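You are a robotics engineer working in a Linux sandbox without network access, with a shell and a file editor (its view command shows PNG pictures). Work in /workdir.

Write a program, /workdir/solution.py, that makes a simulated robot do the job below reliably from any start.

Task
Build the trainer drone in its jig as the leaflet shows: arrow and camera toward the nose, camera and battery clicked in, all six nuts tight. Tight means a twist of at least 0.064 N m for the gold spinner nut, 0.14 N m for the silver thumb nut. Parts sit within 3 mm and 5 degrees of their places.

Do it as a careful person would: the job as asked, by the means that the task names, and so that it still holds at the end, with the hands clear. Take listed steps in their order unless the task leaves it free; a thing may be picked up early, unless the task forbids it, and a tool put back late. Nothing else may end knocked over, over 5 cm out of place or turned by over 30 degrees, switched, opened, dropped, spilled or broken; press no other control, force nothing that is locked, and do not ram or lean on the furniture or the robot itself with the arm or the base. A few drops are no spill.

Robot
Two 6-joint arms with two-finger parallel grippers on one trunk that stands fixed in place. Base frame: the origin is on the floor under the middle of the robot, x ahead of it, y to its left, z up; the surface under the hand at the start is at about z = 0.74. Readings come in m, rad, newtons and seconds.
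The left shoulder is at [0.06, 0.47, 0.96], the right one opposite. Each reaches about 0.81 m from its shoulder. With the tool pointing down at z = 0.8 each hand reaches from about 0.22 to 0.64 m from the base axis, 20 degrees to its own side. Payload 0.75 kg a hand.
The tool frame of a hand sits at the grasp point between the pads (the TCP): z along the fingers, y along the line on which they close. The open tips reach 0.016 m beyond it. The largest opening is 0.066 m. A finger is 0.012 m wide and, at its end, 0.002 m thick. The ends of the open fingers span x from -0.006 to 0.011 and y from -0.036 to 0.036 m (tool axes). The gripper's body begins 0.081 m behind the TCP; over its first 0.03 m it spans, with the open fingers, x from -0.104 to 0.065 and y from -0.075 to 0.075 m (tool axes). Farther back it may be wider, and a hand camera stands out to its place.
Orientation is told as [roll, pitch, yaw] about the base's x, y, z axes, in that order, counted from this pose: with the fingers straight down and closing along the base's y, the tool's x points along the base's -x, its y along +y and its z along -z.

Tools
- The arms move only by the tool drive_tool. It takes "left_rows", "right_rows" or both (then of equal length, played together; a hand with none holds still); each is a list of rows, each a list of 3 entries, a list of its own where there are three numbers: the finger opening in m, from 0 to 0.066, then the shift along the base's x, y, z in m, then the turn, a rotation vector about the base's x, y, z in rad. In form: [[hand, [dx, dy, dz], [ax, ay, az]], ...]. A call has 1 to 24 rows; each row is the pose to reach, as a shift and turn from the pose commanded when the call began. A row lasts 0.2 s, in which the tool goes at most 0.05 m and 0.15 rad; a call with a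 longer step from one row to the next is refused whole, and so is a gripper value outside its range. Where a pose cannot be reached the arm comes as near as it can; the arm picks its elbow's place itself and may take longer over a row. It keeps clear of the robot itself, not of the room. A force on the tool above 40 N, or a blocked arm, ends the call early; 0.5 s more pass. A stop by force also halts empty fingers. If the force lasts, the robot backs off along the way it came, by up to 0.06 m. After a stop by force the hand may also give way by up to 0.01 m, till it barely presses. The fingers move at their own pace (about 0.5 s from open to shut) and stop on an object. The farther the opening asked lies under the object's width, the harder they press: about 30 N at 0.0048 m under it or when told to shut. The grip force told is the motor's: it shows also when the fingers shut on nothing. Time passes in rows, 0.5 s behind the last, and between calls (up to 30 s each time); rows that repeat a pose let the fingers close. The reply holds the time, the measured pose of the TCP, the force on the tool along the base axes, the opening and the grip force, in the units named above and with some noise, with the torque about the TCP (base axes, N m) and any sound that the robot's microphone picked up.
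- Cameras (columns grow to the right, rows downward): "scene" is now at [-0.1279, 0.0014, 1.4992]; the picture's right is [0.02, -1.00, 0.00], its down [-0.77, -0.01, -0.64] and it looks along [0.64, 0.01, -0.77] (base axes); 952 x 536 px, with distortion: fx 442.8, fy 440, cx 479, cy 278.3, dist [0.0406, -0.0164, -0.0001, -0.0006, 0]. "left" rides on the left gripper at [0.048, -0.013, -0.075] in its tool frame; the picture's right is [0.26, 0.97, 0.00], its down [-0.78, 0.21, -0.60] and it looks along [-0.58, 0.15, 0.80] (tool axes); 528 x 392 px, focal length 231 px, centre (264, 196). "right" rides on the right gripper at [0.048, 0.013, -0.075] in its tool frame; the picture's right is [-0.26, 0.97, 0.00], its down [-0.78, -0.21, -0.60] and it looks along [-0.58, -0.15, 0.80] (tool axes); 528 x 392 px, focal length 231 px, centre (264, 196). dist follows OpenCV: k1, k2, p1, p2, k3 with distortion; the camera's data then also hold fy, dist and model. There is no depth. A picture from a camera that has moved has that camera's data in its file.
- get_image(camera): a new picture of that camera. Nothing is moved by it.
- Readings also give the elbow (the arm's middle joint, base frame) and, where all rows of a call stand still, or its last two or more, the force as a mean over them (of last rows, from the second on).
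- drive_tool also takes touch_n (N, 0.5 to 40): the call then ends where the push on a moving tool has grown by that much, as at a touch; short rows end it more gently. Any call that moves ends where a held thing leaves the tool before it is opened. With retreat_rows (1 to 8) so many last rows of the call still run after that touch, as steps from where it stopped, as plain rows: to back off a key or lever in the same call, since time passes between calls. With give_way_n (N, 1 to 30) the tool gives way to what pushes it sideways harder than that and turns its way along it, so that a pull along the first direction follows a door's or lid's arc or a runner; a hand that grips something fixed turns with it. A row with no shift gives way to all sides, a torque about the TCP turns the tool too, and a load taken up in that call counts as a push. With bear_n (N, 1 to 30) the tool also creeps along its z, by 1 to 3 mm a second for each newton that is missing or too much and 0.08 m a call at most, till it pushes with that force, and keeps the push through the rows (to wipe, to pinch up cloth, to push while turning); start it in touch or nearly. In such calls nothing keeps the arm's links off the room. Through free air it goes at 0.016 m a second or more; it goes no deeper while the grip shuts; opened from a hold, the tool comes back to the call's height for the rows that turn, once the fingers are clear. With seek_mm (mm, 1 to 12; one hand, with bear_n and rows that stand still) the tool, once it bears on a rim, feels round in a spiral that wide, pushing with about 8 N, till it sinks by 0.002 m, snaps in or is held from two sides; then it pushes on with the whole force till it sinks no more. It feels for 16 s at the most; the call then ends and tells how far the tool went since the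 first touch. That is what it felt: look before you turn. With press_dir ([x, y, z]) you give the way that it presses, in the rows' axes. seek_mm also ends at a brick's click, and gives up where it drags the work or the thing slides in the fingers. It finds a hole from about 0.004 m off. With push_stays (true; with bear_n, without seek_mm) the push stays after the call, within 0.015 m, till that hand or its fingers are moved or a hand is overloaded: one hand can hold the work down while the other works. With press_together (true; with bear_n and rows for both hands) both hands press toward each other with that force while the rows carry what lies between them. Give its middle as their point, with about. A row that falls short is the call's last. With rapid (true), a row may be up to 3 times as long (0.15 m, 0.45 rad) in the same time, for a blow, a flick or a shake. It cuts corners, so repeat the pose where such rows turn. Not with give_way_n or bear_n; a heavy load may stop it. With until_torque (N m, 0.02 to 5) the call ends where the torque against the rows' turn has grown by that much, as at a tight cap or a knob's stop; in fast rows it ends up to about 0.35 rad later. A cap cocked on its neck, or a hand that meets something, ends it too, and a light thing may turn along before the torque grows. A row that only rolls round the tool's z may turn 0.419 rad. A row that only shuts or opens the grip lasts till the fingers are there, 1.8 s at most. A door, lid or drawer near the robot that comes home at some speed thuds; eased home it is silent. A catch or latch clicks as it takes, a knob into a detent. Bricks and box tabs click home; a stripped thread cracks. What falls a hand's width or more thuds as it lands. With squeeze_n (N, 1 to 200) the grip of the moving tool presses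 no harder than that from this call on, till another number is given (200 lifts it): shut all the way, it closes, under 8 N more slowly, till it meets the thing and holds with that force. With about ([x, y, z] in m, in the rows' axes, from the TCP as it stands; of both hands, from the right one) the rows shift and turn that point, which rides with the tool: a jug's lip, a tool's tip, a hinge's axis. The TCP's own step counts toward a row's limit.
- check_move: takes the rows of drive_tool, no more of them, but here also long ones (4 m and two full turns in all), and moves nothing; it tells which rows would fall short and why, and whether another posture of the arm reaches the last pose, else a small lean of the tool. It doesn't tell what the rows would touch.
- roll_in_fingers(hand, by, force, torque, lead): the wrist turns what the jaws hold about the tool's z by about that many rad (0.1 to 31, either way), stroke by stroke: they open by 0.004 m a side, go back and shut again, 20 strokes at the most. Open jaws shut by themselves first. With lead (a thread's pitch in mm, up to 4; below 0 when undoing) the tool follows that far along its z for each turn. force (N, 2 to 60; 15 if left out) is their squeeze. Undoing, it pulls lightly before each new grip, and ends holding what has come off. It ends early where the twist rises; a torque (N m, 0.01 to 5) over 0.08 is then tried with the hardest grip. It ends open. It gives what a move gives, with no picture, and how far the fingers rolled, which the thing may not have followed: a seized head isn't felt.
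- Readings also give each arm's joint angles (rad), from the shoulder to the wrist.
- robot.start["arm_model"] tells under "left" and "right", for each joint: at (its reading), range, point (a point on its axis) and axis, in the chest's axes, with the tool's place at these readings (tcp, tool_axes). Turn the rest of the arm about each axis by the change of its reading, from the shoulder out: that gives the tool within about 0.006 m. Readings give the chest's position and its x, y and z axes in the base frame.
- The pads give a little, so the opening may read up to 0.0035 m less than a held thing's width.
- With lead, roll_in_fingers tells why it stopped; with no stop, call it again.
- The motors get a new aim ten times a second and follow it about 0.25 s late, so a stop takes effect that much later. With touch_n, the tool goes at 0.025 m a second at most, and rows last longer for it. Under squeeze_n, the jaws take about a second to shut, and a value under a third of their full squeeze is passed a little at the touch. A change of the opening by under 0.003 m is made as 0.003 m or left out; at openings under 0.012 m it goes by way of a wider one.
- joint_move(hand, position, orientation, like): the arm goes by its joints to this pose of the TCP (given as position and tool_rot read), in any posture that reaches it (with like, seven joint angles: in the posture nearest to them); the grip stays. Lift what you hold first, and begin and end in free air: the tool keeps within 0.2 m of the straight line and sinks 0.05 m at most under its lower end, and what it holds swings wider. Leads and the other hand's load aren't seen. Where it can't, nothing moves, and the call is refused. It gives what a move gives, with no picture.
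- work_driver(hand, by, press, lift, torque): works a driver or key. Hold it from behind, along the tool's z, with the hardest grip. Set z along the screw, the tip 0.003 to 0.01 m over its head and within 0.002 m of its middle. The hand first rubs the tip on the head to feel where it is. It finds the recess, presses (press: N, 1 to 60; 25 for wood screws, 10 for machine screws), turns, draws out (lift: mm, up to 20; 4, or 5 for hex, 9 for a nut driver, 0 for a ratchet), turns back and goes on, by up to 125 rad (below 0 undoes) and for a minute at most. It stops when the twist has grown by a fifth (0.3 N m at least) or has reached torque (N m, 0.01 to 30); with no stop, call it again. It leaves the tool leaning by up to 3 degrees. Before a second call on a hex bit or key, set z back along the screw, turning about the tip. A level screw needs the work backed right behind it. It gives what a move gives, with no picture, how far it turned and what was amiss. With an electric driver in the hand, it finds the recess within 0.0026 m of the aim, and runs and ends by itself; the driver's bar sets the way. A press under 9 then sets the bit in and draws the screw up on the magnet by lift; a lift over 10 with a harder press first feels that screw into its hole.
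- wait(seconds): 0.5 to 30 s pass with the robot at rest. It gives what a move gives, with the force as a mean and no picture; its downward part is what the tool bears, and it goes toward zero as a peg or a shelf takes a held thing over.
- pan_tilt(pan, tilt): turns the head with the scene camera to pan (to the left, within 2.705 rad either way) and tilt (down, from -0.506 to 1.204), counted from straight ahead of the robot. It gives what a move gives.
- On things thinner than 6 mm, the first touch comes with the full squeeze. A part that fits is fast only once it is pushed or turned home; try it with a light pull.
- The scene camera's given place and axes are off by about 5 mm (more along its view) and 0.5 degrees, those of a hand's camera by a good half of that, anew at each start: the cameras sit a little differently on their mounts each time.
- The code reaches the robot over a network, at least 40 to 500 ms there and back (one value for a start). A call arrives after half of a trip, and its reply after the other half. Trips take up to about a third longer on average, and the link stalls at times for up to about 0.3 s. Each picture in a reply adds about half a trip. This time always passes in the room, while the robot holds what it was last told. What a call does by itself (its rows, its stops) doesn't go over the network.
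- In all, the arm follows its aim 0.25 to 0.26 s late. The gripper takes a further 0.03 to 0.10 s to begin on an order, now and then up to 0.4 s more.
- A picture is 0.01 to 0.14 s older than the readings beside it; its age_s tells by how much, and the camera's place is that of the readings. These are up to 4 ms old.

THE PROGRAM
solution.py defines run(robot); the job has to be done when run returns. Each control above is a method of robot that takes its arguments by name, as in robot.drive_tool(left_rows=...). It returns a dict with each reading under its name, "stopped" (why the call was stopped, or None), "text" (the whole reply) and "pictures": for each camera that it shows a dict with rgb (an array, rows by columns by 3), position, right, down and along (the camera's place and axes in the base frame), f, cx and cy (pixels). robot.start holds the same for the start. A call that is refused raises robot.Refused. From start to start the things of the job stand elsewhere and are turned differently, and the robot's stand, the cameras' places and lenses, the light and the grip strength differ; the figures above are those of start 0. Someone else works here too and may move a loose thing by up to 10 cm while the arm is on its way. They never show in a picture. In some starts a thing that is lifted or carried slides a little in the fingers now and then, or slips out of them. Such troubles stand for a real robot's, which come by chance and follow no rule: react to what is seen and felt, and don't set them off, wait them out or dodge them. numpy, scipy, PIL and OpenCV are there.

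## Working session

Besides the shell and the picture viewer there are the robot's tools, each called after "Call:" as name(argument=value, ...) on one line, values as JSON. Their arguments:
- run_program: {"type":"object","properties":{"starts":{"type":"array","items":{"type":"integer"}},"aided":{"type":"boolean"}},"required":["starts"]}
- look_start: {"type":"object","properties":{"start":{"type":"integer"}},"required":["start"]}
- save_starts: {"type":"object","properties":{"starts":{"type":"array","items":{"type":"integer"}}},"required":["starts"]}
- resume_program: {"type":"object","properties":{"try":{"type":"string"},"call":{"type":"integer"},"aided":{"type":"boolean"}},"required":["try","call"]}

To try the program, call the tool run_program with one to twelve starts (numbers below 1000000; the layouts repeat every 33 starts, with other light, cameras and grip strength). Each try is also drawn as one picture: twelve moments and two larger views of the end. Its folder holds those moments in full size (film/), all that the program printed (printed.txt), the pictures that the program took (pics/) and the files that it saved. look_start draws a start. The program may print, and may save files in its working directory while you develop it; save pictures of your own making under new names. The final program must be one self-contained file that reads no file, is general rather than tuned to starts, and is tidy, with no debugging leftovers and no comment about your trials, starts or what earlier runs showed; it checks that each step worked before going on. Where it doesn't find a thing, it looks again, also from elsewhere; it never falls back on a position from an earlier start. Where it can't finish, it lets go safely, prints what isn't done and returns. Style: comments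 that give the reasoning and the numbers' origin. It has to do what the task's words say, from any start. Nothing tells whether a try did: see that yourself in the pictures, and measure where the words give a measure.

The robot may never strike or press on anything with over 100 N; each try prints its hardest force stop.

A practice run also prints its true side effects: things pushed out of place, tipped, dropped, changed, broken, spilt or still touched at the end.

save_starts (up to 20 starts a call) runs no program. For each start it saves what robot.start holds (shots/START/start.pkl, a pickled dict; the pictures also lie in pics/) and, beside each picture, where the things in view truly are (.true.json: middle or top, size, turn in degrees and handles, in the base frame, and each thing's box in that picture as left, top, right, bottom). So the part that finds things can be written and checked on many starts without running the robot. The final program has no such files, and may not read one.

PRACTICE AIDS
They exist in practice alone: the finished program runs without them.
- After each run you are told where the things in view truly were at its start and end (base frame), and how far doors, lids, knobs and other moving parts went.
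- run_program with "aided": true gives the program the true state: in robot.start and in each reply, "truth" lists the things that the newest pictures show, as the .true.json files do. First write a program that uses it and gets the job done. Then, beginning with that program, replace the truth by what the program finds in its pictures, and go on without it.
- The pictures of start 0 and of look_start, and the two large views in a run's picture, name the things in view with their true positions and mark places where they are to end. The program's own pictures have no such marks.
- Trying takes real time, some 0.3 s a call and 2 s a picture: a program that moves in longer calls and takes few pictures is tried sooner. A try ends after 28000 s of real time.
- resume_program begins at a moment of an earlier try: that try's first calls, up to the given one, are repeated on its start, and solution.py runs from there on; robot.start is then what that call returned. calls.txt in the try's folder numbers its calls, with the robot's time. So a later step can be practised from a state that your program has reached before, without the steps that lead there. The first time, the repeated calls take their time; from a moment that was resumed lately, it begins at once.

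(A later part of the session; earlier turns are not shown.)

```bash
cd /workdir/dev; wc -l *.py | tail -30; cat build.py
```

```text
   122 calib.py
    62 dbg.py
    53 dlog.py
    45 ex.py
   113 find.py
   274 fitter.py
    81 geo.py
   233 hand.py
    28 kin.py
    62 paints.py
   238 parts.py
   382 plan.py
    79 pm.py
   236 screw.py
    94 shape.py
   190 view.py
   328 work.py
    60 x1.py
    42 x10.py
    14 x11.py
    32 x12.py
    26 x2.py
    33 x3.py
    48 x4.py
   100 x5.py
    41 x6.py
    81 x7.py
    27 x8.py
    45 x9.py
  3820 total
from screw import *
#--


class Builder(Fitter):
    """Goes through the leaflet's steps."""

    def part_of(self, step):
        return next((part for part in self.built if part.step == step), None)

    def open_seats(self):
        return [seat for step, seat in enumerate(seats_in(self.jig)) if not self.part_of(step)]

    def plan(self, part, seat):
        move = next_move(self.hands, part, alike(part.kind, seat), self.room(part), self.jig, self.penalty.get(part.kind, 0.0))
        return self.plan_aside(part) if np.isinf(move.cost) and part.kind in THIN else move

    def plan_aside(self, part, keep_off=()):
        """The best carry of a part to a spot that stays free, and from where it can go on to its seat."""
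        kind, room, penalty = part.kind, self.room(part), self.penalty.get(part.kind, 0.0)
        seat = next(seat for other, seat in self.open_seats() if other is kind)
        to_come = [(DISC if other in PROPS else other.shape, T) for other, T in self.open_seats()]
        later = Room(self.bodies(part) + to_come + list(keep_off))
        move = by_relay(self.hands, part, alike(kind, shifted(seat, THREAD.get(kind, 0) * UP)), room, later, self.jig, penalty)
        if np.isinf(move.cost) and kind in THIN and tilt_of(part.T) > 0.8:
            return by_toppling(self.hands, part, room, later, self.jig, penalty)
        return move

    def effort(self, part, room):
        """The cost of the best grip by which a part can be picked up at all."""
        return min(cheapest(part.kind, ease(hand, part.kind, part.T), [(room, part.T)])[0] for hand in self.hands)

    def shut_in_by(self, kind, seat):
        """A loose part that would be hard to pick up once a seat is filled, or that lies too close to the jig for any grip."""
        body = (DISC if kind in PROPS else kind.shape), seat
        spare = [part for part in self.loose if part.kind is not kind and norm(part.middle - apply(seat, kind.shape.middle)) < 0.2]
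        for part in spare:
            now, then = (self.effort(part, Room(self.bodies(part) + more)) for more in ([], [body]))
            if then > max(now + 0.8, 3.0) or np.isinf(now) and not part.nudged and np.isinf(self.effort(part, self.room(*self.loose))):
                return part
        return None

    def in_way_of(self, part):
        """The loose part without which another could be picked up most easily."""
        near = [other for other in self.loose if other is not part and norm(other.middle - part.middle) < 0.1 + other.kind.shape.radius]
        near = [other for other in near if np.isfinite(self.effort(part, self.room(*self.loose)) + self.effort(other, self.room(other)))]
        return min(near, key=lambda other: min(self.effort(part, self.room(part, other)), 50) + norm(other.middle - part.middle), default=None)

    def next_carry(self, kind, seat):
        """The part to be carried next for a step, and a function that plans that carry."""
        part = self.shut_in_by(kind, seat)
        if part:
            return part, lambda: self.plan_aside(part)
        parts = sorted((part for part in self.loose if part.kind is kind), key=lambda part: norm(part.middle - seat[:3, 3]))
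        # A part that is on its way already, or that was put wrongly, is taken first.
        wanted = self.last_carried if self.last_carried in parts else parts[0]
        if not wanted.inspected or np.isfinite(self.effort(wanted, self.room(wanted))) or not self.in_way_of(wanted):
            return wanted, lambda: self.plan(wanted, seat)
        part = self.in_way_of(wanted)
        return part, lambda: self.plan_aside(part, [(DISC, pose(None, wanted.middle + 0.04 * UP))])

    def poke(self, paths, room):
        """Takes the shut fingertips along the easiest of some paths, each a cost and points. Returns whether one was free."""
        options = [(np.inf, None, None)]
        for (cost, points), hand, lean, turn in itertools.product(paths, self.hands, np.arange(0, 1.2, 0.08), (0, 0.3, -0.3)):
            R = tool_turn(bearing(hand, points[0]) + turn, lean)
            tools = np.array([pose(R, point + tip_drop(lean) * UP - R @ PAD) for point in points])
            cost += strain(hand, tools).max() + lean + abs(turn)
            if cost < options[-1][0]:
                options.append(min(options[-1], (cost + crowding(room, tools, np.full(len(tools), -6 * MM)).max(), hand, tools),
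                                   key=lambda option: option[0]))
        cost, hand, tools = options[-1]
        if hand:
            log('poke', hand.side, cost, apply(tools[0], PAD), apply(tools[-1], PAD))  #D
            hand.opening = 0.0
            self.travel(hand, shifted(tools[0], 0.025 * UP))
            hand.go(tools[0], 0.04, free=False)
            hand.follow(hand.joints_for(tools), free=False)
            self.lift(hand)
        return bool(hand)

    def spin_clear(self, propeller, part):
        """Notes where a propeller's blades stand. If they keep the hands from a part below, a finger pushes them round."""
        bare = not any(nut.kind is SPINNER and norm((nut.T - propeller.T)[:2, 3]) < 0.02 for nut in self.built)
        for _ in range(3):
            propeller.T, propeller.spins = self.measure(self.nearest(propeller.middle), propeller)[0].T, False
            angles, bodies = np.radians(np.arange(-60, 60, 10)), self.bodies(part, propeller)
            efforts = np.array([min(9, self.effort(part, Room(bodies + [(propeller.kind.shape, propeller.T @ pose(rot_z(angle)))])))
                                for angle in angles])
            log('spin', efforts.round(1))  #D
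            angle = angles[np.argmin(efforts + np.roll(efforts, 1) + np.roll(efforts, -1))]
            if efforts[angles == 0] < efforts.min() + 1 or not angle or not bare:
                return
            # The finger starts in a gap 45 mm from the shaft, where it touches a blade 0.3 rad from the blade's middle.
            arc = np.linspace(-0.8 * np.sign(angle), angle - 0.3 * np.sign(angle), 20)
            paths = [(0, [apply(propeller.T @ pose(rot_z(blade + a)), (0.045, 0, -0.004)) for a in arc]) for blade in np.radians((0, 120, 240))]
            if not self.poke(paths, self.room(propeller)):
                return

    def nudge(self, part):
        """A finger pushes a part that no grip gets at by 3 cm, to where one does. Returns whether it could.

        What leans steeply on something is pushed in any case, as that lays it flat.
        """
        room, corners, part.nudged = self.room(part), apply(part.T, part.kind.shape.a), True
        steep, options = part.kind.levelled(part.T)[1] > 0.5, []
        for way in (rot_z(heading)[:, 0] for heading in np.radians(np.arange(0, 360, 15))):
            free = room.headroom(corners + np.multiply.outer((0.01, 0.02, 0.03), way)[:, None], 1)
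            if steep:
                options.append((-free.sum(), way))
            elif free.min() > -MM:
                options.append((self.effort(Part(part.kind, shifted(part.T, 0.03 * way)), room), way))
        for effort, way in sorted(options, key=lambda option: option[0]):
            # The fingertips' middle is up to 6 mm from their edge, and starts 3 mm farther back.
            start = -((part.middle - corners) @ way).max() - 9 * MM
            line = part.middle * (1, 1, 0) + np.outer(np.linspace(start, 0.02 if steep else start + 0.035, 14), way)
            paths = [(2 * share, line + (corners[:, 2].min() + share * np.ptp(corners[:, 2])) * UP) for share in (0.1, 0.4, 0.65, 0.85)]
            if np.isfinite(effort) and self.poke(paths, room):
                part.T = shifted(part.T, 0.03 * way)
                return True
        return False

    def search(self, kind):
        """Looks for a missing part round where it was last seen, and then all over the bench."""
        wanted, self.phantoms = self.missing(kind), []

        def found():
            return self.missing(kind) < wanted

        def uncover(place, reach):
            """A nut can hide under a propeller that sits on its peg."""
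            for propeller in sorted(self.loose, key=lambda part: norm(part.middle - place[:3, 3])):
                peg = propeller.T
                if (kind in NUTS and not found() and propeller.kind in PROPS and propeller.middle[2] > TABLE + 0.012
                        and norm((peg - place)[:2, 3]) < reach):
                    self.convey(propeller, lambda: self.plan_aside(propeller, [(DISC, peg)]))
                    self.look_round(kind, peg)

        if kind in self.last_seen:
            place = self.last_seen.pop(kind)
            self.look_round(kind, place)
            uncover(place, 0.16)
        self.survey(found, kind)
        uncover(self.jig, np.inf)
        log('search', kind.name, wanted, '->', self.missing(kind), [(p.middle.round(3), round(p.match, 2)) for p in self.loose if p.kind is kind])  #D
        if not found():
            raise Missing(f'the {kind.name} is nowhere to be seen')

    def build_in(self, hand, part, step):
        part.step, part.spins = step, part.kind in PROPS
        self.built.append(part)
        if hand.doubt > 3 or clearance(hand, self.room(), [hand.q]) < 0.02:
            self.lift(hand)
        # A click is proof enough, and a nut is measured as it is run down.
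        if part.kind not in (*NUTS, *CLICKING):
            self.check(hand, part)

    def convey(self, part, plan, step=None, looked=None):
        """Picks a part up by a plan, and fits it as a step or sets it down. looked: the hand that has just inspected it."""
        move = plan()
        if np.isinf(move.cost):
            for propeller in [other for other in self.built if other.spins and norm((other.middle - part.middle)[:2]) < 0.1]:
                self.spin_clear(propeller, part)
            move = plan()
        if np.isinf(move.cost):
            if self.nudge(part):
                return
            raise Trouble(f'no hand gets at the {part.kind.name}')
        log('move', part.kind.name, move.hand.side, move.cost, move.final, show(move.goal), 'hold', grips_of(part.kind).centre[move.grip] * 1e3, 'lean', math.degrees(math.acos(-(part.T @ grips_of(part.kind).T[move.grip])[2, 2])))  #D
        if move.hand is not looked:
            self.inspect(move.hand, part)
        before = self.penalty.get(part.kind, 0.0)
        self.take(move.hand, part, move.grip)
        mark(self, 'held')  #D
        if move.final:
            self.build_in(move.hand, self.insert(move.hand, move.goal), step)
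        elif move.topples:
            self.topple(move.hand, move.goal)
        else:
            self.set_down(move.hand, move.goal)
            self.last_carried = self.loose[-1]
        self.penalty[part.kind] = 0.0 if move.final else before

    def carry(self, step):
        """Makes one carry toward filling a step's seat."""
        kind, seat = seats_in(self.jig)[step]
        seat = shifted(self.seat_on_host(kind, seat), THREAD.get(kind, 0) * UP)
        for part in self.built:
            part.spins = part.kind in PROPS
        # Whatever was lost is looked for at once, as it may lie where something else is to go.
        for lost in list(self.last_seen):
            self.search(lost)
        if not any(part.kind is kind for part in self.loose):
            self.search(kind)
        part, plan = self.next_carry(kind, seat)
        hand = plan().hand or self.nearest(part.middle)
        self.inspect(hand, part)
        home = min(alike(kind, seat), key=lambda T: gap(T, part.T)[1])
        home = shifted(home, np.clip((part.T - home)[2, 3], -THREAD.get(kind, 0), 0) * UP)
        if part.kind is kind and kind not in CLICKING and tilt_of(part.T) < 0.1 and norm(
                apply(part.T, kind.mates) - apply(home, kind.mates)).max() < (3 if kind.host else 6) * MM:
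            # It slipped out of the fingers right over its seat, or it is a nut that was lost from sight on its stud.
            self.loose.remove(part)
            self.build_in(hand, Part(kind, home), step)
        else:
            self.convey(part, plan, step, hand)

    def fill(self, step):
        """Carries until a step's seat is filled, and returns the part in it."""
        for _ in range(8):
            if self.part_of(step):
                return self.part_of(step)
            self.carry(step)
        raise Trouble(f'the {seats_in(self.jig)[step][0].name} does not get to its place')

    def runner(self, step, firm):
        runner = Runner(self, self.fill(step), seats_in(self.jig)[step][1], firm)
        runner.approach()
        return runner

    def height(self, step):
        return (self.fill(step).T - seats_in(self.jig)[step][1])[2, 3]

    def run_down(self, step, lowest):
        """Runs a nut down to a height above its seat, unless it is nearly down already."""
        if self.height(step) > NEARLY_DOWN:
            runner = self.runner(step, False)
            runner.run_down(lowest)
            self.lift(runner.hand)

    def tighten(self, step, times=1):
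        """Tightens a nut, unless that was done so many times, and sees that it is down on its seat."""
        nut = self.fill(step)
        if nut.tightenings < times:
            runner = self.runner(step, True)
            runner.tighten()
            self.lift(runner.hand)
            self.view_nut(nut)
            log('TIGHT', self.height(step) * 1e3, truth('nut', nut.T))  #D
            # A nut that looks high is worked on for as long as that lowers it.
            if NEARLY_DOWN < self.height(step) < nut.stood - MM:
                nut.stood = self.height(step)
                raise Trouble(f'the {nut.kind.name} is not down on its seat')
            nut.T, nut.to_go, nut.tightenings = shifted(nut.T, -self.height(step) * UP), 0.0, times

    def true_up(self, step):
        """Tightening may swivel a motor's arm on its pins. This draws it back by its nut, if need be.

        The motor is twice as far from the pins as the arm's middle, so a little more than 3 mm there is let pass in the end.
        """
        self.do(step)
        nut, seat = self.part_of(step), seats_in(self.jig)[step][1]
        while nut.draws < 3:
            self.view_nut(nut)
            nut.T = shifted(nut.T, -self.height(step) * UP)
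            self.swivel(self.host(SPINNER, seat), nut.T[:3, 3])
            off = (nut.T - seat)[:3, 3] @ self.sway_of(nut)
            log('true up', off * 1e3, truth('nut', seat))  #D
            if abs(off) < (2.4 + 0.4 * nut.draws) * MM:
                return
            nut.draws += 1
            runner = self.runner(step, False)
            runner.draw(-off * runner.sway)
            self.lift(runner.hand)
            nut.T = seat

    def press_frame(self):
        """The frame lies loose in the jig and may have ridden up on a tab, so the shut fingers press it down at its middle.

        Returns by how much its top then stands too high.
        """
        top = max(self.built, key=lambda part: part.middle[2] - norm((part.middle - self.jig[:3, 3])[:2]))
        point = apply(top.T, (0, 0, top.kind.shape.high[2] if top.kind is BATTERY else PLATE * MM))
        hand = self.nearest(point)
        hand.opening = 0.0
        tools = np.array([pose(R, point + 8 * MM * UP - R @ PAD) for lean in np.arange(0, 1, 0.1) for R in [tool_turn(bearing(hand, point), lean)]])
        tool = tools[np.argmin(strain(hand, tools) + tools[:, 2, 2])]
        self.travel(hand, shifted(tool, 0.02 * UP))
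        hand.go(tool, 0.04, free=False)
        hand.bear(12)
        high = hand_at([hand.T], 0.0)[0, :, 2].min() - point[2]
        log('frame raised', high * 1e3)  #D
        hand.bear(1)
        self.lift(hand)
        return high

    def finish(self):
        # The hand's height is true to 2 mm, and the jig's tabs are 6 mm high.
        if self.press_frame() > 3.5 * MM:
            raise Trouble('the frame does not lie flat in the jig')

    def do(self, step):
        kind, seat = seats_in(self.jig)[step]
        if kind in PROPS and not self.part_of(step):
            arm = self.host(kind, seat)
            arm.T = self.measure(self.nearest(seat[:3, 3]), arm)[0].T
        self.fill(step)
        if kind is SPINNER:
            self.run_down(step, 0.3 * MM)
            self.tighten(step)
        elif kind is THUMB_NUT and seats_in(self.jig)[step + 1][0] is THUMB_NUT:
            # One thumb nut alone would tip the plates like a see-saw, so the first waits just short of its seat.
            self.run_down(step, 0.9 * MM)
        elif kind is THUMB_NUT:
            self.run_down(step - 1, 0.9 * MM)
            # The light strokes cover little of a low thumb nut, so they end before it can stall.
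            self.run_down(step, 1.8 * MM)
            for k, times in ((step, 1), (step - 1, 1), (step, 2)):
                self.tighten(k, times)

    def persist(self, action, *arguments):
        """Tries something until it works, clearing up after each mishap."""
        jolted, patience = False, 24
        while patience > 0:
            try:
                self.recover()
                if jolted:
                    self.press_frame()
                return action(*arguments)
            except Exception as trouble:
                # Besides a Trouble this may be a call that the robot refuses, or a fit that has no picture to go by.
                log('TROUBLE', trouble, '' if isinstance(trouble, Trouble) else __import__('traceback').format_exc())  #D
                mark(self, 'trouble')  #D
                why, patience = trouble, patience - (6 if isinstance(trouble, Missing) else 1)
                jolted = not jolted and any(part.kind is TRAY for part in self.built) and any(
                    clearance(hand, Room([part.body for part in self.built]), [hand.q]) < 0 for hand in self.hands)
        raise Trouble(why)

    def build(self, first=0):
        for step in range(first, len(seats_in(self.jig))):
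            self.done = step  #D
            mark(self, 'step')  #D
            self.persist(self.do, step)
        for nut in [part for part in self.built if part.kind is SPINNER]:
            self.persist(self.true_up, nut.step)
        self.persist(self.finish)

    def withdraw(self):
        """Sets down whatever is still held, and takes both hands clear of the bench."""
        self.persist(self.rest, self.hands)

    def undone(self):
        unfitted = [f'{KIT[kind] - fitted} {kind.name} not fitted' for kind in KIT
                    for fitted in [sum(part.kind is kind for part in self.built)] if fitted < KIT[kind]]
        return unfitted + [f'a {part.kind.name} not tight' for part in self.built if part.kind in NUTS and not part.tightenings]


def run(robot):
    builder = Builder(robot)
    try:
        builder.persist(builder.set_up)
        builder.persist(builder.survey, builder.has_all)
        builder.build()
        print('The drone is built.')
    except Trouble as trouble:
        print(f'Stopped because {trouble}. Not done:', ', '.join(builder.undone()) or 'the last check')
    try:
        builder.withdraw()
    except Trouble as trouble:
        print(f'The hands are not parked, because {trouble}.')
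```

```bash
cd /workdir/dev; cat bench.py work.py
```

```text
from calib import *
#--


class Part:
    """A thing at pose T. Once built in, it has the number of its step.

    Of a nut: to_go is how far down it is yet to be turned, and stood how high it last looked when it was thought tight.
    Of a propeller: spins tells that its blades may have turned since they were last seen.
    """

    inspected, nudged, step, spins = False, False, None, False
    to_go, stood, tightenings, draws = 4 * MM, np.inf, 0, 0

    def __init__(self, kind, T, match=1.0):
        self.kind, self.T, self.match = kind, T, match

    @property
    def body(self):
        return self.kind.shape, self.T

    @property
    def middle(self):
        return apply(self.T, self.kind.shape.middle)

    @property
    def foot(self):
        """How high its lowest corner is above the table."""
        return apply(self.T, np.vstack([self.kind.shape.a, self.kind.shape.b]))[:, 2].min() - TABLE

    def painted(self, views):
        """How well the colours seen all over it suit its paints, each paint counting alike."""
        scores = []
        for view in views:
            uv = view.pixels(apply(self.T, self.kind.shape.core))
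            grid = np.stack(np.meshgrid(*(np.linspace(a, b, 50) for a, b in zip(uv.min(0), uv.max(0)))), -1)
            paints = view.cast([self.body], grid.reshape(-1, 2))[3]
            suit, shown = likeness(view.colours(grid).reshape(-1, 3), paints), view.shows(grid).ravel()
            scores += [suit[shown & (paints == paint)].mean() for paint in set(paints[shown]) - {UNKNOWN}]
        return np.mean(scores or [0])

    def sunk_in(self, other, depth):
        """The share of this part that lies deeper than depth in another."""
        if norm(self.middle - other.middle) > self.kind.shape.radius + other.kind.shape.radius:
            return 0.0
        return (other.kind.shape.distance(apply(inv(other.T) @ self.T, self.kind.shape.core)) < -depth).mean()

    def clashes(self, other):
        """Whether two sightings take up the same room, so that one of them is false."""
        if other.kind not in KIT or self.kind not in KIT:
            return self.sunk_in(other, 1.5 * MM) > 0.4
        twins = self.kind is other.kind and norm(self.middle - other.middle) < 0.3 * self.kind.shape.radius
        return twins or max(self.sunk_in(other, -1.5 * MM), other.sunk_in(self, -1.5 * MM)) > 0.3


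def nearby(parts, point, radius):
    return [part.body for part in parts if norm(part.middle - point) < radius + part.kind.shape.radius]


def in_view(view, kind, T, others):
    """The share of a part that lies in a picture, and not behind the fingers or other things."""
    uv = view.pixels(apply(T, kind.shape.core))
    uv = uv[view.shows(uv)]
    return (view.cast([(kind.shape, T)] + others, uv)[1] <= 0).sum() / len(kind.shape.core) if len(uv) else 0.0


def best_views(views, kind, T, others):
    """Up to three views that show most of a part, and largest."""
    middle = apply(T, kind.shape.middle)
    worth = np.array([in_view(view, kind, T, others) ** 2 * view.f / norm(view.eye - middle) for view in views])
    return [views[i] for i in np.argsort(-worth)[:3] if worth[i] > 0.35 * worth.max()]


def slid(T, kind, view, lift):
    """A pose moved along a view's line of sight, so that it lies higher by lift and looks much the same."""
    ray = view.eye - apply(T, kind.shape.middle)
    return shifted(T, ray * lift / ray[2])


def leeway(kind, raised=False):
    """How far a lying part may be from a guess: flat on the table, unless it may lie on other things."""
    return np.array([0.01, 0.01, 0.008, 0.12, 0.12, 0.2]) if kind.slants or raised else FLAT


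def agreement(views, kind, T, others):
    """How well a pose matches in each view, allowing for the millimetre or two by which the views disagree."""
    fits = [fit([view], kind.shape, T, others, [0.0015] * 3 + [0.02] * 3, (3, 2), 150) for view in views]
    return sum(match * length for _, match, length in fits) / max(1e-6, sum(length for _, _, length in fits))


def look_for(kind, views, turns, near, span, others, lifts=(0,)):
    """The best fit of a kind that lies within span of a sighting, and higher than that by one of the lifts."""
    views = best_views(views, kind, near, others)
    middle = apply(near, kind.shape.middle)
    patch = views[0].cropped(middle, span + 1.2 * kind.shape.radius) if views else None
    if patch is None:
        return Part(kind, near, 0.0)
    finder, sd = Finder(patch), leeway(kind, len(lifts) > 1)
    lift = middle[2] - apply(kind.resting(near[:3, :3]), kind.shape.middle)[2]
    guesses = [guess for R in turns for guess in finder.guesses(kind, R, middle[:2], span + 0.8 * kind.shape.radius, 4, lift)]
    guesses = [near] + [T for _, T in sorted(guesses, key=lambda guess: -guess[0])
                        if norm(apply(T, kind.shape.middle) - middle) < 1.5 * span + 0.3 * kind.shape.radius][:4]
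    fits = sorted((fit(views[:1], kind.shape, T, others, sd, (5, 2), 150) for T in guesses), key=lambda x: -x[1])
    found = []
    for T, match, _ in fits[:3]:
        if match > 0.85 * fits[0][1] and all(gap(T, part.T)[1] > 0.3 for part in found):
            T = max((fit(views, kind.shape, slid(T, kind, views[0], dz), others, sd, (6, 3), 100) for dz in lifts),
                    key=lambda x: x[1])[0]
            found.append(Part(kind, T, agreement(views, kind, T, others)))
    return max(found, key=lambda part: part.match, default=Part(kind, near, 0.0))


def is_plausible(part, views, known):
    """A sighting is false if it lies in the table or in another thing, and not to be trusted if it is mostly hidden."""
    others = nearby([other for other in known if other.kind in KIT], part.middle, 0.1)
    return (part.foot > -(8 if part.kind.slants else 4) * MM and not any(part.clashes(other) for other in known)
            and any(in_view(view, part.kind, part.T, others) > 0.45 for view in views))


def look_askew(kind, views, near, others):
    """The best fit from many random poses round one, for a part that has come to lean on something."""
    dice, middle, sd = np.random.default_rng(0), apply(near, kind.shape.middle), [0.02] * 3 + [0.3] * 3
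    starts = [shifted(turned(near, rot_z(dice.normal(0, 0.3 * spread ** 2)) @ rot((*dice.normal(0, 0.3, 2), 0)), middle),
                      dice.normal((0, 0, 0.012), (0.008 * spread, 0.008 * spread, 0.012))) for spread in (1, 2.5) * 200]
    if kind in PROPS:
        # A propeller may also stand on the tips of its blades, at any slant.
        turns = [rot_y(tilt) @ rot_z(spin) for tilt in np.radians((30, 55, 80, 100, 125, 150)) for spin in np.radians((0, 30, 60, 90))]
        starts += [T for finder in map(Finder, views) for R in turns for _, T in finder.guesses(kind, R, middle[:2], 0.12, 2, 0.005)]
    rough = sorted((fit(views, kind.shape, T, others, sd, (16, 8), 50) for T in starts), key=lambda found: -found[1] * found[2] ** 0.3)
    T = max((fit(views, kind.shape, T, others, sd, (8, 5, 3), 150) for T, _, _ in rough[:10]), key=lambda found: found[1])[0]
    return Part(kind, T, agreement(views, kind, T, others))


def recognise(kind, wanted, finder, views, turns, centre, span, known, aloft):
    """Spots parts of a kind in one picture, checks them in the others, and returns the best that are new.

    aloft: they may have fallen onto the drone.
    """
    parts = [part for part in known if part.kind in KIT]
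    fixtures = [part for part in known if part.kind not in KIT]
    apart = 0.5 if kind.shape.radius > 0.05 else 9
    guesses = sorted((guess for R in turns for guess in finder.guesses(kind, R, centre, span, 4 * wanted + 2, apart=apart)),
                     key=lambda guess: -guess[0])
    sightings = []
    for _, T in guesses[:4 * wanted + 4]:
        T, match, _ = fit([finder.view], kind.shape, T, nearby(parts, T[:3, 3], 0.1), leeway(kind), (4, 2), 150)
        if match > 0.3 and not any(Part(kind, T).clashes(other) for other in parts):
            sightings.append(Part(kind, T, match))
    tried, checked, found = [], [], []
    for seen in sorted(sightings, key=lambda part: -part.match):
        sure = sum(part.match > kind.sure + 0.05 for part in checked) >= wanted
        if sure or len(tried) > 2 * wanted or any(seen.clashes(other) for other in tried + checked):
            continue
        beside = any(seen.sunk_in(other, -0.01) > 0 for other in fixtures)
        lifts = np.arange(0, 0.07 if aloft else 0.025 if kind.slants else 0.01 if beside else MM, 0.0075)
        others = nearby(parts, seen.middle, 0.1)
        part = look_for(kind, views, turns, seen.T, 0.015, others, lifts)
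        tried.append(seen)
        rivals = [other for other in checked if part.clashes(other)]
        if all(part.match > other.match for other in rivals) and is_plausible(part, views, known):
            checked = [other for other in checked if other not in rivals] + [part]
    return sorted((part for part in checked if part.match > kind.sure), key=lambda part: -part.match)[:wanted]


def scene_view(robot):
    picture = robot.get_image(camera='scene')['pictures']['scene']
    return View(picture, table_colour(View(picture, 1.0)))


def find_jig(view):
    fits = [fit([view], JIG.shape, T, [], FLAT, (12, 6, 3, 2)) for _, T in Finder(view).guesses(JIG, UPRIGHT[0], (0.45, 0), (0.3, 0.45), 5)]
    T, match, _ = max(fits, key=lambda found: found[1], default=(None, 0, 0))
    return Part(JIG, T) if match > JIG.sure else None


def find_leaflet(view):
    """The leaflet stands behind the parts and faces the robot. It is mostly out of the picture, so all places are tried."""
    sd = [0.03, 0.03, 0.003, 0.01, 0.03, 0.1]
    rough = sorted((fit([view], LEAFLET.shape, pose(rot_z(yaw), (x, y, TABLE)), [], sd, (16,), 60) for x in np.arange(0.635, 0.92, 0.045)
                    for y in np.arange(-0.36, 0.37, 0.06) for yaw in (-0.15, 0.15)), key=lambda found: -found[1])
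    T, match, _ = max((fit([view], LEAFLET.shape, T, [], sd, (12, 6, 3, 2)) for T, _, _ in rough[:6]), key=lambda found: found[1])
    return Part(LEAFLET, T) if match > LEAFLET.sure else None


class Bench:
    """What is known of the things on the bench."""

    def __init__(self, robot):
        self.robot, self.hands = robot, [Hand(robot, side) for side in SHOULDER]
        # Phantoms are the sightings that have turned out false in the search at hand.
        self.fixtures, self.loose, self.built, self.phantoms = [], [], [], []
        self.last_seen, self.penalty, self.last_carried = {}, {}, None

    @property
    def things(self):
        return self.fixtures + self.built + self.loose

    def missing(self, kind):
        return KIT.get(kind, 1) - sum(part.kind is kind for part in self.things)

    def has_all(self):
        return not any(self.missing(kind) for kind in KIT)

    def set_up(self):
        """Finds the jig and the leaflet, and calibrates both arms and the scene camera on the jig."""
        for hand in self.hands:
            hand.jump(park(hand))
        for pan, tilt in ((0, 0.9), (0.15, 1.0), (-0.15, 0.8)):
            self.robot.pan_tilt(pan=pan, tilt=tilt)
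            scene = scene_view(self.robot)
            seen = find_jig(scene)
            if seen:
                break
        else:
            raise Trouble('the jig is not to be seen')
        self.jig, _ = calibrate(self.hands, seen.T)
        self.scene_error = self.jig @ inv(seen.T)
        scene.T = self.scene_error @ scene.T
        leaflet = find_leaflet(scene)
        self.fixtures = [Part(JIG, self.jig)] + [leaflet] * bool(leaflet)

    def take_stock(self, kinds, pictures, shots, centre, span, aloft=False):
        """Looks through pictures for the missing parts of some kinds, as they usually lie and then as if fallen."""
        for fallen in (False, True):
            for picture in pictures:
                finder = None
                for kind in kinds:
                    turns = kind.falls if fallen else kind.rests
                    if self.missing(kind) > 0 and turns:
                        finder = finder or Finder(picture)
                        finder.explained = picture.mask([p.body for p in self.things if p.kind in KIT or p.kind is LEAFLET])
                        known = self.things + [part for part in self.phantoms if part.kind is kind]
                        for part in recognise(kind, self.missing(kind), finder, shots, turns, centre, span, known, aloft):
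                            part.T = shifted(part.T, max(0, -part.foot) * UP)
                            (self.loose if kind in KIT else self.fixtures).append(part)
from plan import *
#--


def raised(hand, T, level):
    """The joints with the tool lifted to a level, and drawn in as far as the reach demands."""
    inward = unit((SHOULDER[hand.side] - T[:3, 3]) * (1, 1, 0))
    for pull in np.arange(0, 0.15, 0.01) if level > T[2, 3] else ():
        q = hand.joints_for(shifted(T, UP * (level - T[2, 3]) + pull * inward))
        if reachable(q):
            return q
    return hand.joints_for(T)


def clearance(hand, room, path):
    """How high the hand and its load pass over things along a path of joint angles."""
    tools = np.array([hand.tool_at(q) for q in path])
    points = hand_at(tools, max(hand.width, hand.opening))
    if hand.load:
        shape = hand.load.kind.shape
        load = apply(hand.load.T, np.vstack([shape.a, (shape.a + shape.b) / 2, shape.core]))
        points = np.hstack([points, load @ tools[:, :3, :3].transpose(0, 2, 1) + tools[:, None, :3, 3]])
    return room.headroom(points, 10).min()


def route(hand, room, goal):
    """A way to a pose: straight up, across at the lowest level that clears all by 25 mm, and straight down."""
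    start, best, path = hand.T, -np.inf, None
    for level in TABLE + np.arange(0.05, 0.34, 0.02):
        up, over = raised(hand, start, level), raised(hand, goal, level)
        across = hand.swing(over, up)
        free = clearance(hand, room, np.vstack([up, across]))
        if free > best:
            best, path = free, [hand.line(hand.tool_at(up), 0.15), across, hand.line(goal, 0.15, hand.tool_at(over))]
        if free > 0.025:
            break
    return np.vstack(path)


def arrow_way(board, shots):
    """The board's pose, turned so that its white arrow and sockets lie where the pictures show them."""
    ways = [Part(BOARD, board.T @ pose(rot_z(k * math.pi / 2))) for k in range(4)]
    log('   arrow', np.array([way.painted(shots) for way in ways]))  #D
    return max(ways, key=lambda way: way.painted(shots)).T


class Worker(Bench):
    """Carries parts about the bench."""

    def bodies(self, *but):
        return [(DISC, part.T) if part.spins else part.body for part in self.things if part not in but]

    def room(self, *but):
        return Room(self.bodies(*but))

    def around(self, part):
        return nearby([other for other in self.things if other is not part], part.middle, 0.08)

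    def nearest(self, point):
        return min(self.hands, key=lambda hand: norm(point - SHOULDER[hand.side]))
< truncated lines 296-320 >
...           shots.append(hand.look())
                    break
        return shots

    def examine(self, hand, part):
        """Measures a loose part closely. Returns whether it is there; a sliver of outline is no proof of that."""
        kind, others = part.kind, self.around(part)
        shots = self.overlook(hand, part.middle, max(0.15, 2.5 * kind.shape.radius))
        seen = look_for(kind, shots, [part.T[:3, :3]] + kind.rests * (len(kind.rests) > 1), part.T, 0.01, others, (0, 0.004))
        if kind in PROPS:
            flipped = seen.T @ FLIPPED
            log('   sides', seen.match, look_for(kind, shots, [flipped[:3, :3]], flipped, 0.01, others, (0, 0.004)).match, seen.T[2, 2])  #D
            seen = max(seen, look_for(kind, shots, [flipped[:3, :3]], flipped, 0.01, others, (0, 0.004)), key=lambda part: part.match)
        if not kind.fold and shots:
            # A nut shows so few edges, and so many glints, that it is also tried in every way that it can lie.
            starts = (kind.resting(rot_z(yaw) @ R, seen.middle[:2]) for R in kind.rests + kind.falls for yaw in np.arange(0, 6.2, 0.52))
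            T = max((fit(shots, kind.shape, T, others, [0.005, 0.005, 0.001, 0.002, 0.002, 0.2], (10, 5, 3), 80) for T in starts),
                    key=lambda found: found[1])[0]
            seen = max(seen, Part(kind, T, agreement(shots, kind, T, others)), key=lambda part: part.match)
        level, tilt = kind.levelled(seen.T)
        log('inspect', kind.name, show(inv(part.T) @ seen.T), seen.match, 'foot', seen.foot * 1e3, 'tilt', math.degrees(tilt), 'at', seen.middle)  #D
        if tilt < 0.2 and shots:
            level = fit(shots, kind.shape, level, others, [0.003] * 3 + [0.002, 0.002, 0.05], (4, 3, 2))[0]
            flat = Part(kind, level, agreement(shots, kind, level, others))
            log('   flat', flat.match, 'foot', flat.foot * 1e3)  #D
            seen = flat if flat.match > seen.match - 0.03 else seen
        for shot in shots: note('inspect ' + kind.name, shot, [seen.body], others)  #D
        log('   in view', np.array([in_view(shot, kind, seen.T, others) for shot in shots]))  #D
        if (seen.match < kind.sure - 0.1 or any(seen.clashes(other) for other in self.fixtures[:1] + self.built)
                or all(in_view(shot, kind, seen.T, others) < 0.3 for shot in shots)):
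            return False
        seen.T = shifted(seen.T, max(0, -seen.foot) * UP)
        part.T, part.match, part.inspected = arrow_way(seen, shots) if kind is BOARD else seen.T, seen.match, True
        return True

    def inspect(self, hand, part):
        if not self.examine(hand, part):
            self.lose(part)

    def lose(self, part):
        for parts in (self.loose, self.built):
            if part in parts:
                parts.remove(part)
        self.last_seen[part.kind] = part.T
        raise Trouble(f'the {part.kind.name} is not where it should be')

    def sweep(self, hand, stagger):
        """Pictures from 0.27 m of all of the bench that a hand reaches. The fingers hide a different part of each."""
        s, room, shots = MIRROR[hand.side], self.room(), []
        hand.opening, depths = WIDEST, np.arange(0.25, 0.7, 0.11)
        for x, y in [(x, y) for y, way in ((0.5, 1), (0.28, -1), (0.08, 1)) for x in depths[::way]]:
            target = np.array([x + stagger, -s * (y + stagger), TABLE])
            q = outlook(hand, target, 0.27, tool_turn((0.2 + 12 * stagger) * s, 0), (264, 70), TABLE + 0.14)
            if q is not None and clearance(hand, room, hand.swing(q)) > 0.015:
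                hand.follow(hand.swing(q))
                shots.append(hand.look())
        self.rest([hand])
        return shots

    def look_through(self, kind, *where):
        """Takes stock of a missing kind and examines each new sighting, until one is true or none is left."""
        wanted = self.missing(kind)
        for _ in range(5):
            known = list(self.loose)
            self.take_stock([kind], *where)
            false = [part for part in self.loose if part not in known and not self.examine(self.nearest(part.middle), part)]
            log('sighted', [(p.middle.round(3), p in false) for p in self.loose if p not in known])  #D
            self.loose, self.phantoms = [part for part in self.loose if part not in false], self.phantoms + false
            if not false or self.missing(kind) < wanted:
                return

    def survey(self, done, sought=None):
        """Takes stock of the whole bench, up to three times and from different places, until a test is passed."""
        shots = []
        for stagger in (0.0, 0.04, -0.04):
            if not done():
                self.rest(self.hands)
                fresh, scene = [shot for hand in self.hands for shot in self.sweep(hand, stagger)], scene_view(self.robot)
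                scene.T, shots = self.scene_error @ scene.T, shots + fresh
                where = [scene] + fresh, shots, (0.52, 0), (0.32, 0.72)
                self.take_stock([kind for kind in [*KIT, RACK, PEG_BOARD] if kind is not sought], *where)
                if sought:
                    self.look_through(sought, *where)
                log('survey', len(fresh), 'missing', [k.name for k in list(KIT) + [RACK, PEG_BOARD] if self.missing(k)])  #D

    def look_round(self, kind, T):
        """Looks for a missing part round a pose: on the table, on other things, and leaning on them."""
        wanted, point = self.missing(kind), apply(T, kind.shape.middle) * (1, 1, 0) + TABLE * UP
        shots = self.overlook(self.nearest(point), point, 0.28, (0.6, 0, -0.6))
        for shot in shots: note('search ' + kind.name, shot, [], [])  #D
        for aloft in (False, True):
            if self.missing(kind) == wanted:
                self.look_through(kind, shots, shots, point[:2], 0.17, aloft)
        if self.missing(kind) == wanted and kind.fold:
            fall = max(0, self.room().headroom(apply(T, kind.shape.core), 0))
            part = look_askew(kind, shots, shifted(T, -fall * UP), nearby(self.things, point, 0.1))
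            log('askew', part.middle, part.match)  #D
            if part.match > min(kind.sure + 0.08, 0.68) and is_plausible(part, shots, self.things):
                self.loose.append(part)

    def take(self, hand, part, grip):
        """Picks a part up, looking at it twice more on the way down."""
        kind, grips, others = part.kind, grips_of(part.kind), self.around(part)
        hold, width, first, shots = grips.T[grip], grips.width[grip], part.T, []

        def look():
            shots.append(hand.look())
            part.T, match, length = fit(shots, kind.shape, part.T, others, [1.5 * MM, 1.5 * MM, MM, 0.003, 0.003, 0.02], (4, 3, 2), prior=first)
            log('refit', show(inv(first) @ part.T), match, length, agreement(shots[-1:], kind, part.T, others), part.match)  #D
            note('refit ' + kind.name, shots[-1], [part.body], others)  #D
            if agreement(shots[-1:], kind, part.T, others) < 0.45 * part.match:
                raise Trouble(f'the {kind.name} has moved')

        # Should this try fail, the next one is to prefer another grip.
        self.penalty[kind] = self.penalty.get(kind, 0.0) + 0.4 * grips.like(grip)
        hand.opening = min(WIDEST, width + 0.03)
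        self.travel(hand, shifted(part.T @ hold, HOVER * UP))
        look()
        room = self.room(part)
        # A finger on a propeller has to come down near the hub, where the blade is low, and is aimed before it touches.
        spares = (0.006,) if kind in PROPS and grips.cost[grip] < ROUGH else (0.018, 0.013, 0.008)
        above = 4 * MM * UP * (kind in PROPS)
        hand.opening = min(WIDEST, width + next((spare for spare in spares if room.headroom(
            hand_at([part.T @ hold], width + spare), 3)[0] > -0.5 * MM), spares[-1]))
        hand.go(shifted(part.T @ hold, above), 0.06, free=kind in PROPS)
        look()
        if hand.settle(shifted(part.T @ hold, above)) > 5 * MM:
            raise Trouble(f'the fingers do not get round the {kind.name}')
        if kind in PROPS:
            hand.go(shifted(part.T @ hold, -2 * MM * UP), 0.03, free=False)
        log('grasp miss', show(inv(part.T @ hold) @ hand.T))  #D
        hand.send([0.0] * 5, squeeze_n=16 if kind in PROPS else 200)
        log('closed', hand.width * 1e3, 'of', width * 1e3, show(inv(part.T @ hold) @ hand.T))  #D
        if not hand.grips(width):
            raise Trouble(f'the fingers missed the {kind.name}')
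        # The fingers draw the part to the middle between them.
        held = inv(hand.T) @ part.T
        held[1, 3] -= apply(held, grips.centre[grip])[1]
        self.loose.remove(part)
        hand.load, hand.expected, hand.held_width, hand.best_match = Part(kind, held), held, hand.width, 0.0
        hand.go(shifted(hand.T, HOVER * UP), 0.06, free=False)
        self.weigh_up(hand, hand.look())

    def weigh_up(self, hand, shot):
        """Measures how the load lies in the fingers. It turns most easily about the line on which they close."""
        load, view, fingers = hand.load, shot.bare(hand.mount), [(shot.fingers, np.eye(4))]
        if not hand.grips(hand.held_width):
            raise Trouble(f'the {load.kind.name} has slipped out')
        tight = np.array([0.7 * MM, 0.3 * MM, 0.7 * MM, 0.005, 0.008, 0.015])
        loose = np.array([2 * MM, 0.5 * MM, 2 * MM, 0.06, 0.08, 0.08])

        def best(starts, sd, reaches):
            return max((fit([view], load.kind.shape, T, fingers, sd, reaches, 200, pivot=apply(inv(T), PAD))[:2] for T in starts),
                       key=lambda found: found[1])

        def slid(angles, shifts=((0, 0, 0),)):
            return [shifted(turned(hand.expected, rot_y(angle), PAD), np.array(shift) * MM) for angle in angles for shift in shifts]

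        T, match = best([hand.expected], tight, (4, 3, 2))
        d = lambda T: show(pose(T[:3, :3] @ hand.expected[:3, :3].T, apply(T @ inv(hand.expected), PAD) - PAD))  #D
        log('in hand', d(T), match, hand.width * 1e3)  #D
        # Wider searches, each made only if the match has fallen far enough, and believed only if it gains enough.
        wide = slid(np.arange(-0.6, 0.61, 0.15), [(0, 0, 0), (0, 0, 5), (4, 0, 0), (-4, 0, 0)]), loose, (9, 5, 3, 2)
        if load.kind in PROPS:
            searches = [(0.02, 0.0, [hand.expected @ pose(rot_z(yaw)) for yaw in np.arange(-0.4, 0.41, 0.1)], loose, (8, 5, 3, 2)),
                        (0.12, 0.07, *wide)]
        elif load.kind.shape.radius < 0.045:
            # A small part shifts but hardly turns, while its glints and round edges would pass for those of a tilted one.
            searches = [(-1.0, 0.04, slid([0], [(2, 0, 0), (-2, 0, 0), (4, 0, 0), (-4, 0, 0), (0, 0, 3)]), tight, (4, 3, 2)),
                        (0.2 if load.kind.fold else 0.3, 0.2, *wide)]
        else:
            # What is held by a stud, a tube or a motor also turns about that.
            swung = [turned(hand.expected, rot(angle * hand.expected[:3, 2]), PAD) for angle in np.arange(-0.48, 0.49, 0.08)]
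            searches = [(0.02, 0.02, slid((-0.14, -0.08, -0.04, 0.04, 0.08, 0.14)), tight * (1, 1, 1, 2, 3, 2), (6, 3, 2)),
                        (0.06, 0.04, swung, tight * (1, 1, 1, 6, 4, 3), (9, 5, 3, 2)), (0.12, 0.12, *wide)]
        for fall, gain, starts, sd, reaches in searches:
            if match < load.match - fall:
                found, better = best(starts, sd, reaches)
                log('   slid', d(found), better)  #D
                if better > max(match + gain, 0.4):
                    T, match, hand.expected = found, better, found
        note('held ' + load.kind.name, view, [(load.kind.shape, T)], fingers)  #D
        load.T, load.match, hand.best_match = T, match, max(match, hand.best_match)

    def easiest(self, hand, places):
        """Of some places for the load, each a pose and a cost, the one that suits the way in which it is held."""
        tools = np.array([T for T, _ in places]) @ inv(hand.load.T)
        above = tools + np.outer(np.r_[UP, 0], [0, 0, 0, 0.03])
        cost = np.maximum(strain(hand, tools), strain(hand, above)) + [cost for _, cost in places]
        k = np.argsort(cost)[:100]
        room, widths = self.room(), np.full(len(k), hand.width)
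        cost[k] += np.minimum(5, crowding(room, tools[k], widths)) + 0.5 * (room.headroom(hand_at(tools[k], widths + 0.012), 2) < 3.5 * MM)
        k = k[cost[k].argmin()]
        if not np.isfinite(cost[k]):
            raise Trouble(f'the {hand.load.kind.name} cannot be brought there as it is held')
        return places[k][0]

    def let_go(self, hand):
        """Stops pushing, so that the hand does not spring on, and opens the fingers."""
        hand.send([hand.idle(hand.q)] * 2 + [hand.width + 0.012] * 3)
        hand.load = None

    def set_down(self, hand, goal):
        """Lowers the load until the bench bears it, 3 mm past where it should touch."""
        load = hand.load
        self.travel(hand, shifted(goal, 0.025 * UP) @ inv(load.T))
        self.weigh_up(hand, hand.look())
        goal = self.easiest(hand, [(goal, 0)])
        hand.go(shifted(goal, -0.003 * UP) @ inv(load.T), 0.04, free=False)
        log('set down', show(inv(goal) @ hand.T @ load.T))  #D
        self.let_go(hand)
        self.loose.append(Part(load.kind, goal))
        self.lift(hand)

    def topple(self, hand, goal):
        """Lets go of the load while it leans on its lower edge, and draws the fingers from under it."""
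        load = hand.load
        self.travel(hand, goal @ inv(load.T))
        mark(self, 'topple')  #D
        hand.load, self.last_seen[load.kind] = None, load.kind.resting(np.eye(3), apply(goal, load.kind.shape.middle)[:2])
        hand.send([WIDEST] * 4)
        hand.go(backed_off(hand.T), 0.06, free=False)
        self.lift(hand)

    def put_aside(self, hand):
        """Sets the load down on a free spot: as it usually lies if the grip allows that, or else as it is held."""
        load, room = hand.load, self.room()
        places = resting_places(load.kind, room, self.jig, load.kind.rests)
        held = (hand.T @ load.T)[:3, :3]
        self.set_down(hand, self.easiest(hand, places + [
            (load.kind.resting(rot_z(yaw_of(T)) @ held, apply(T, load.kind.shape.middle)[:2]), 3 + cost) for T, cost in places]))

    def recover(self):
        """After a mishap: lifts the hands clear, sets down what they still hold, and notes where the rest was lost."""
        for hand in self.hands:
            if hand.load and not hand.grips(hand.held_width):
                self.last_seen[hand.load.kind], hand.load = hand.T @ hand.load.T, None
            if not hand.load and hand.opening < hand.width + 0.004:
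                self.let_go(hand)
        for hand in self.hands:
            if clearance(hand, self.room(), [hand.q]) < 0.03 or hand.doubt > 3:
                self.lift(hand)
            if hand.load:
                self.put_aside(hand)
```

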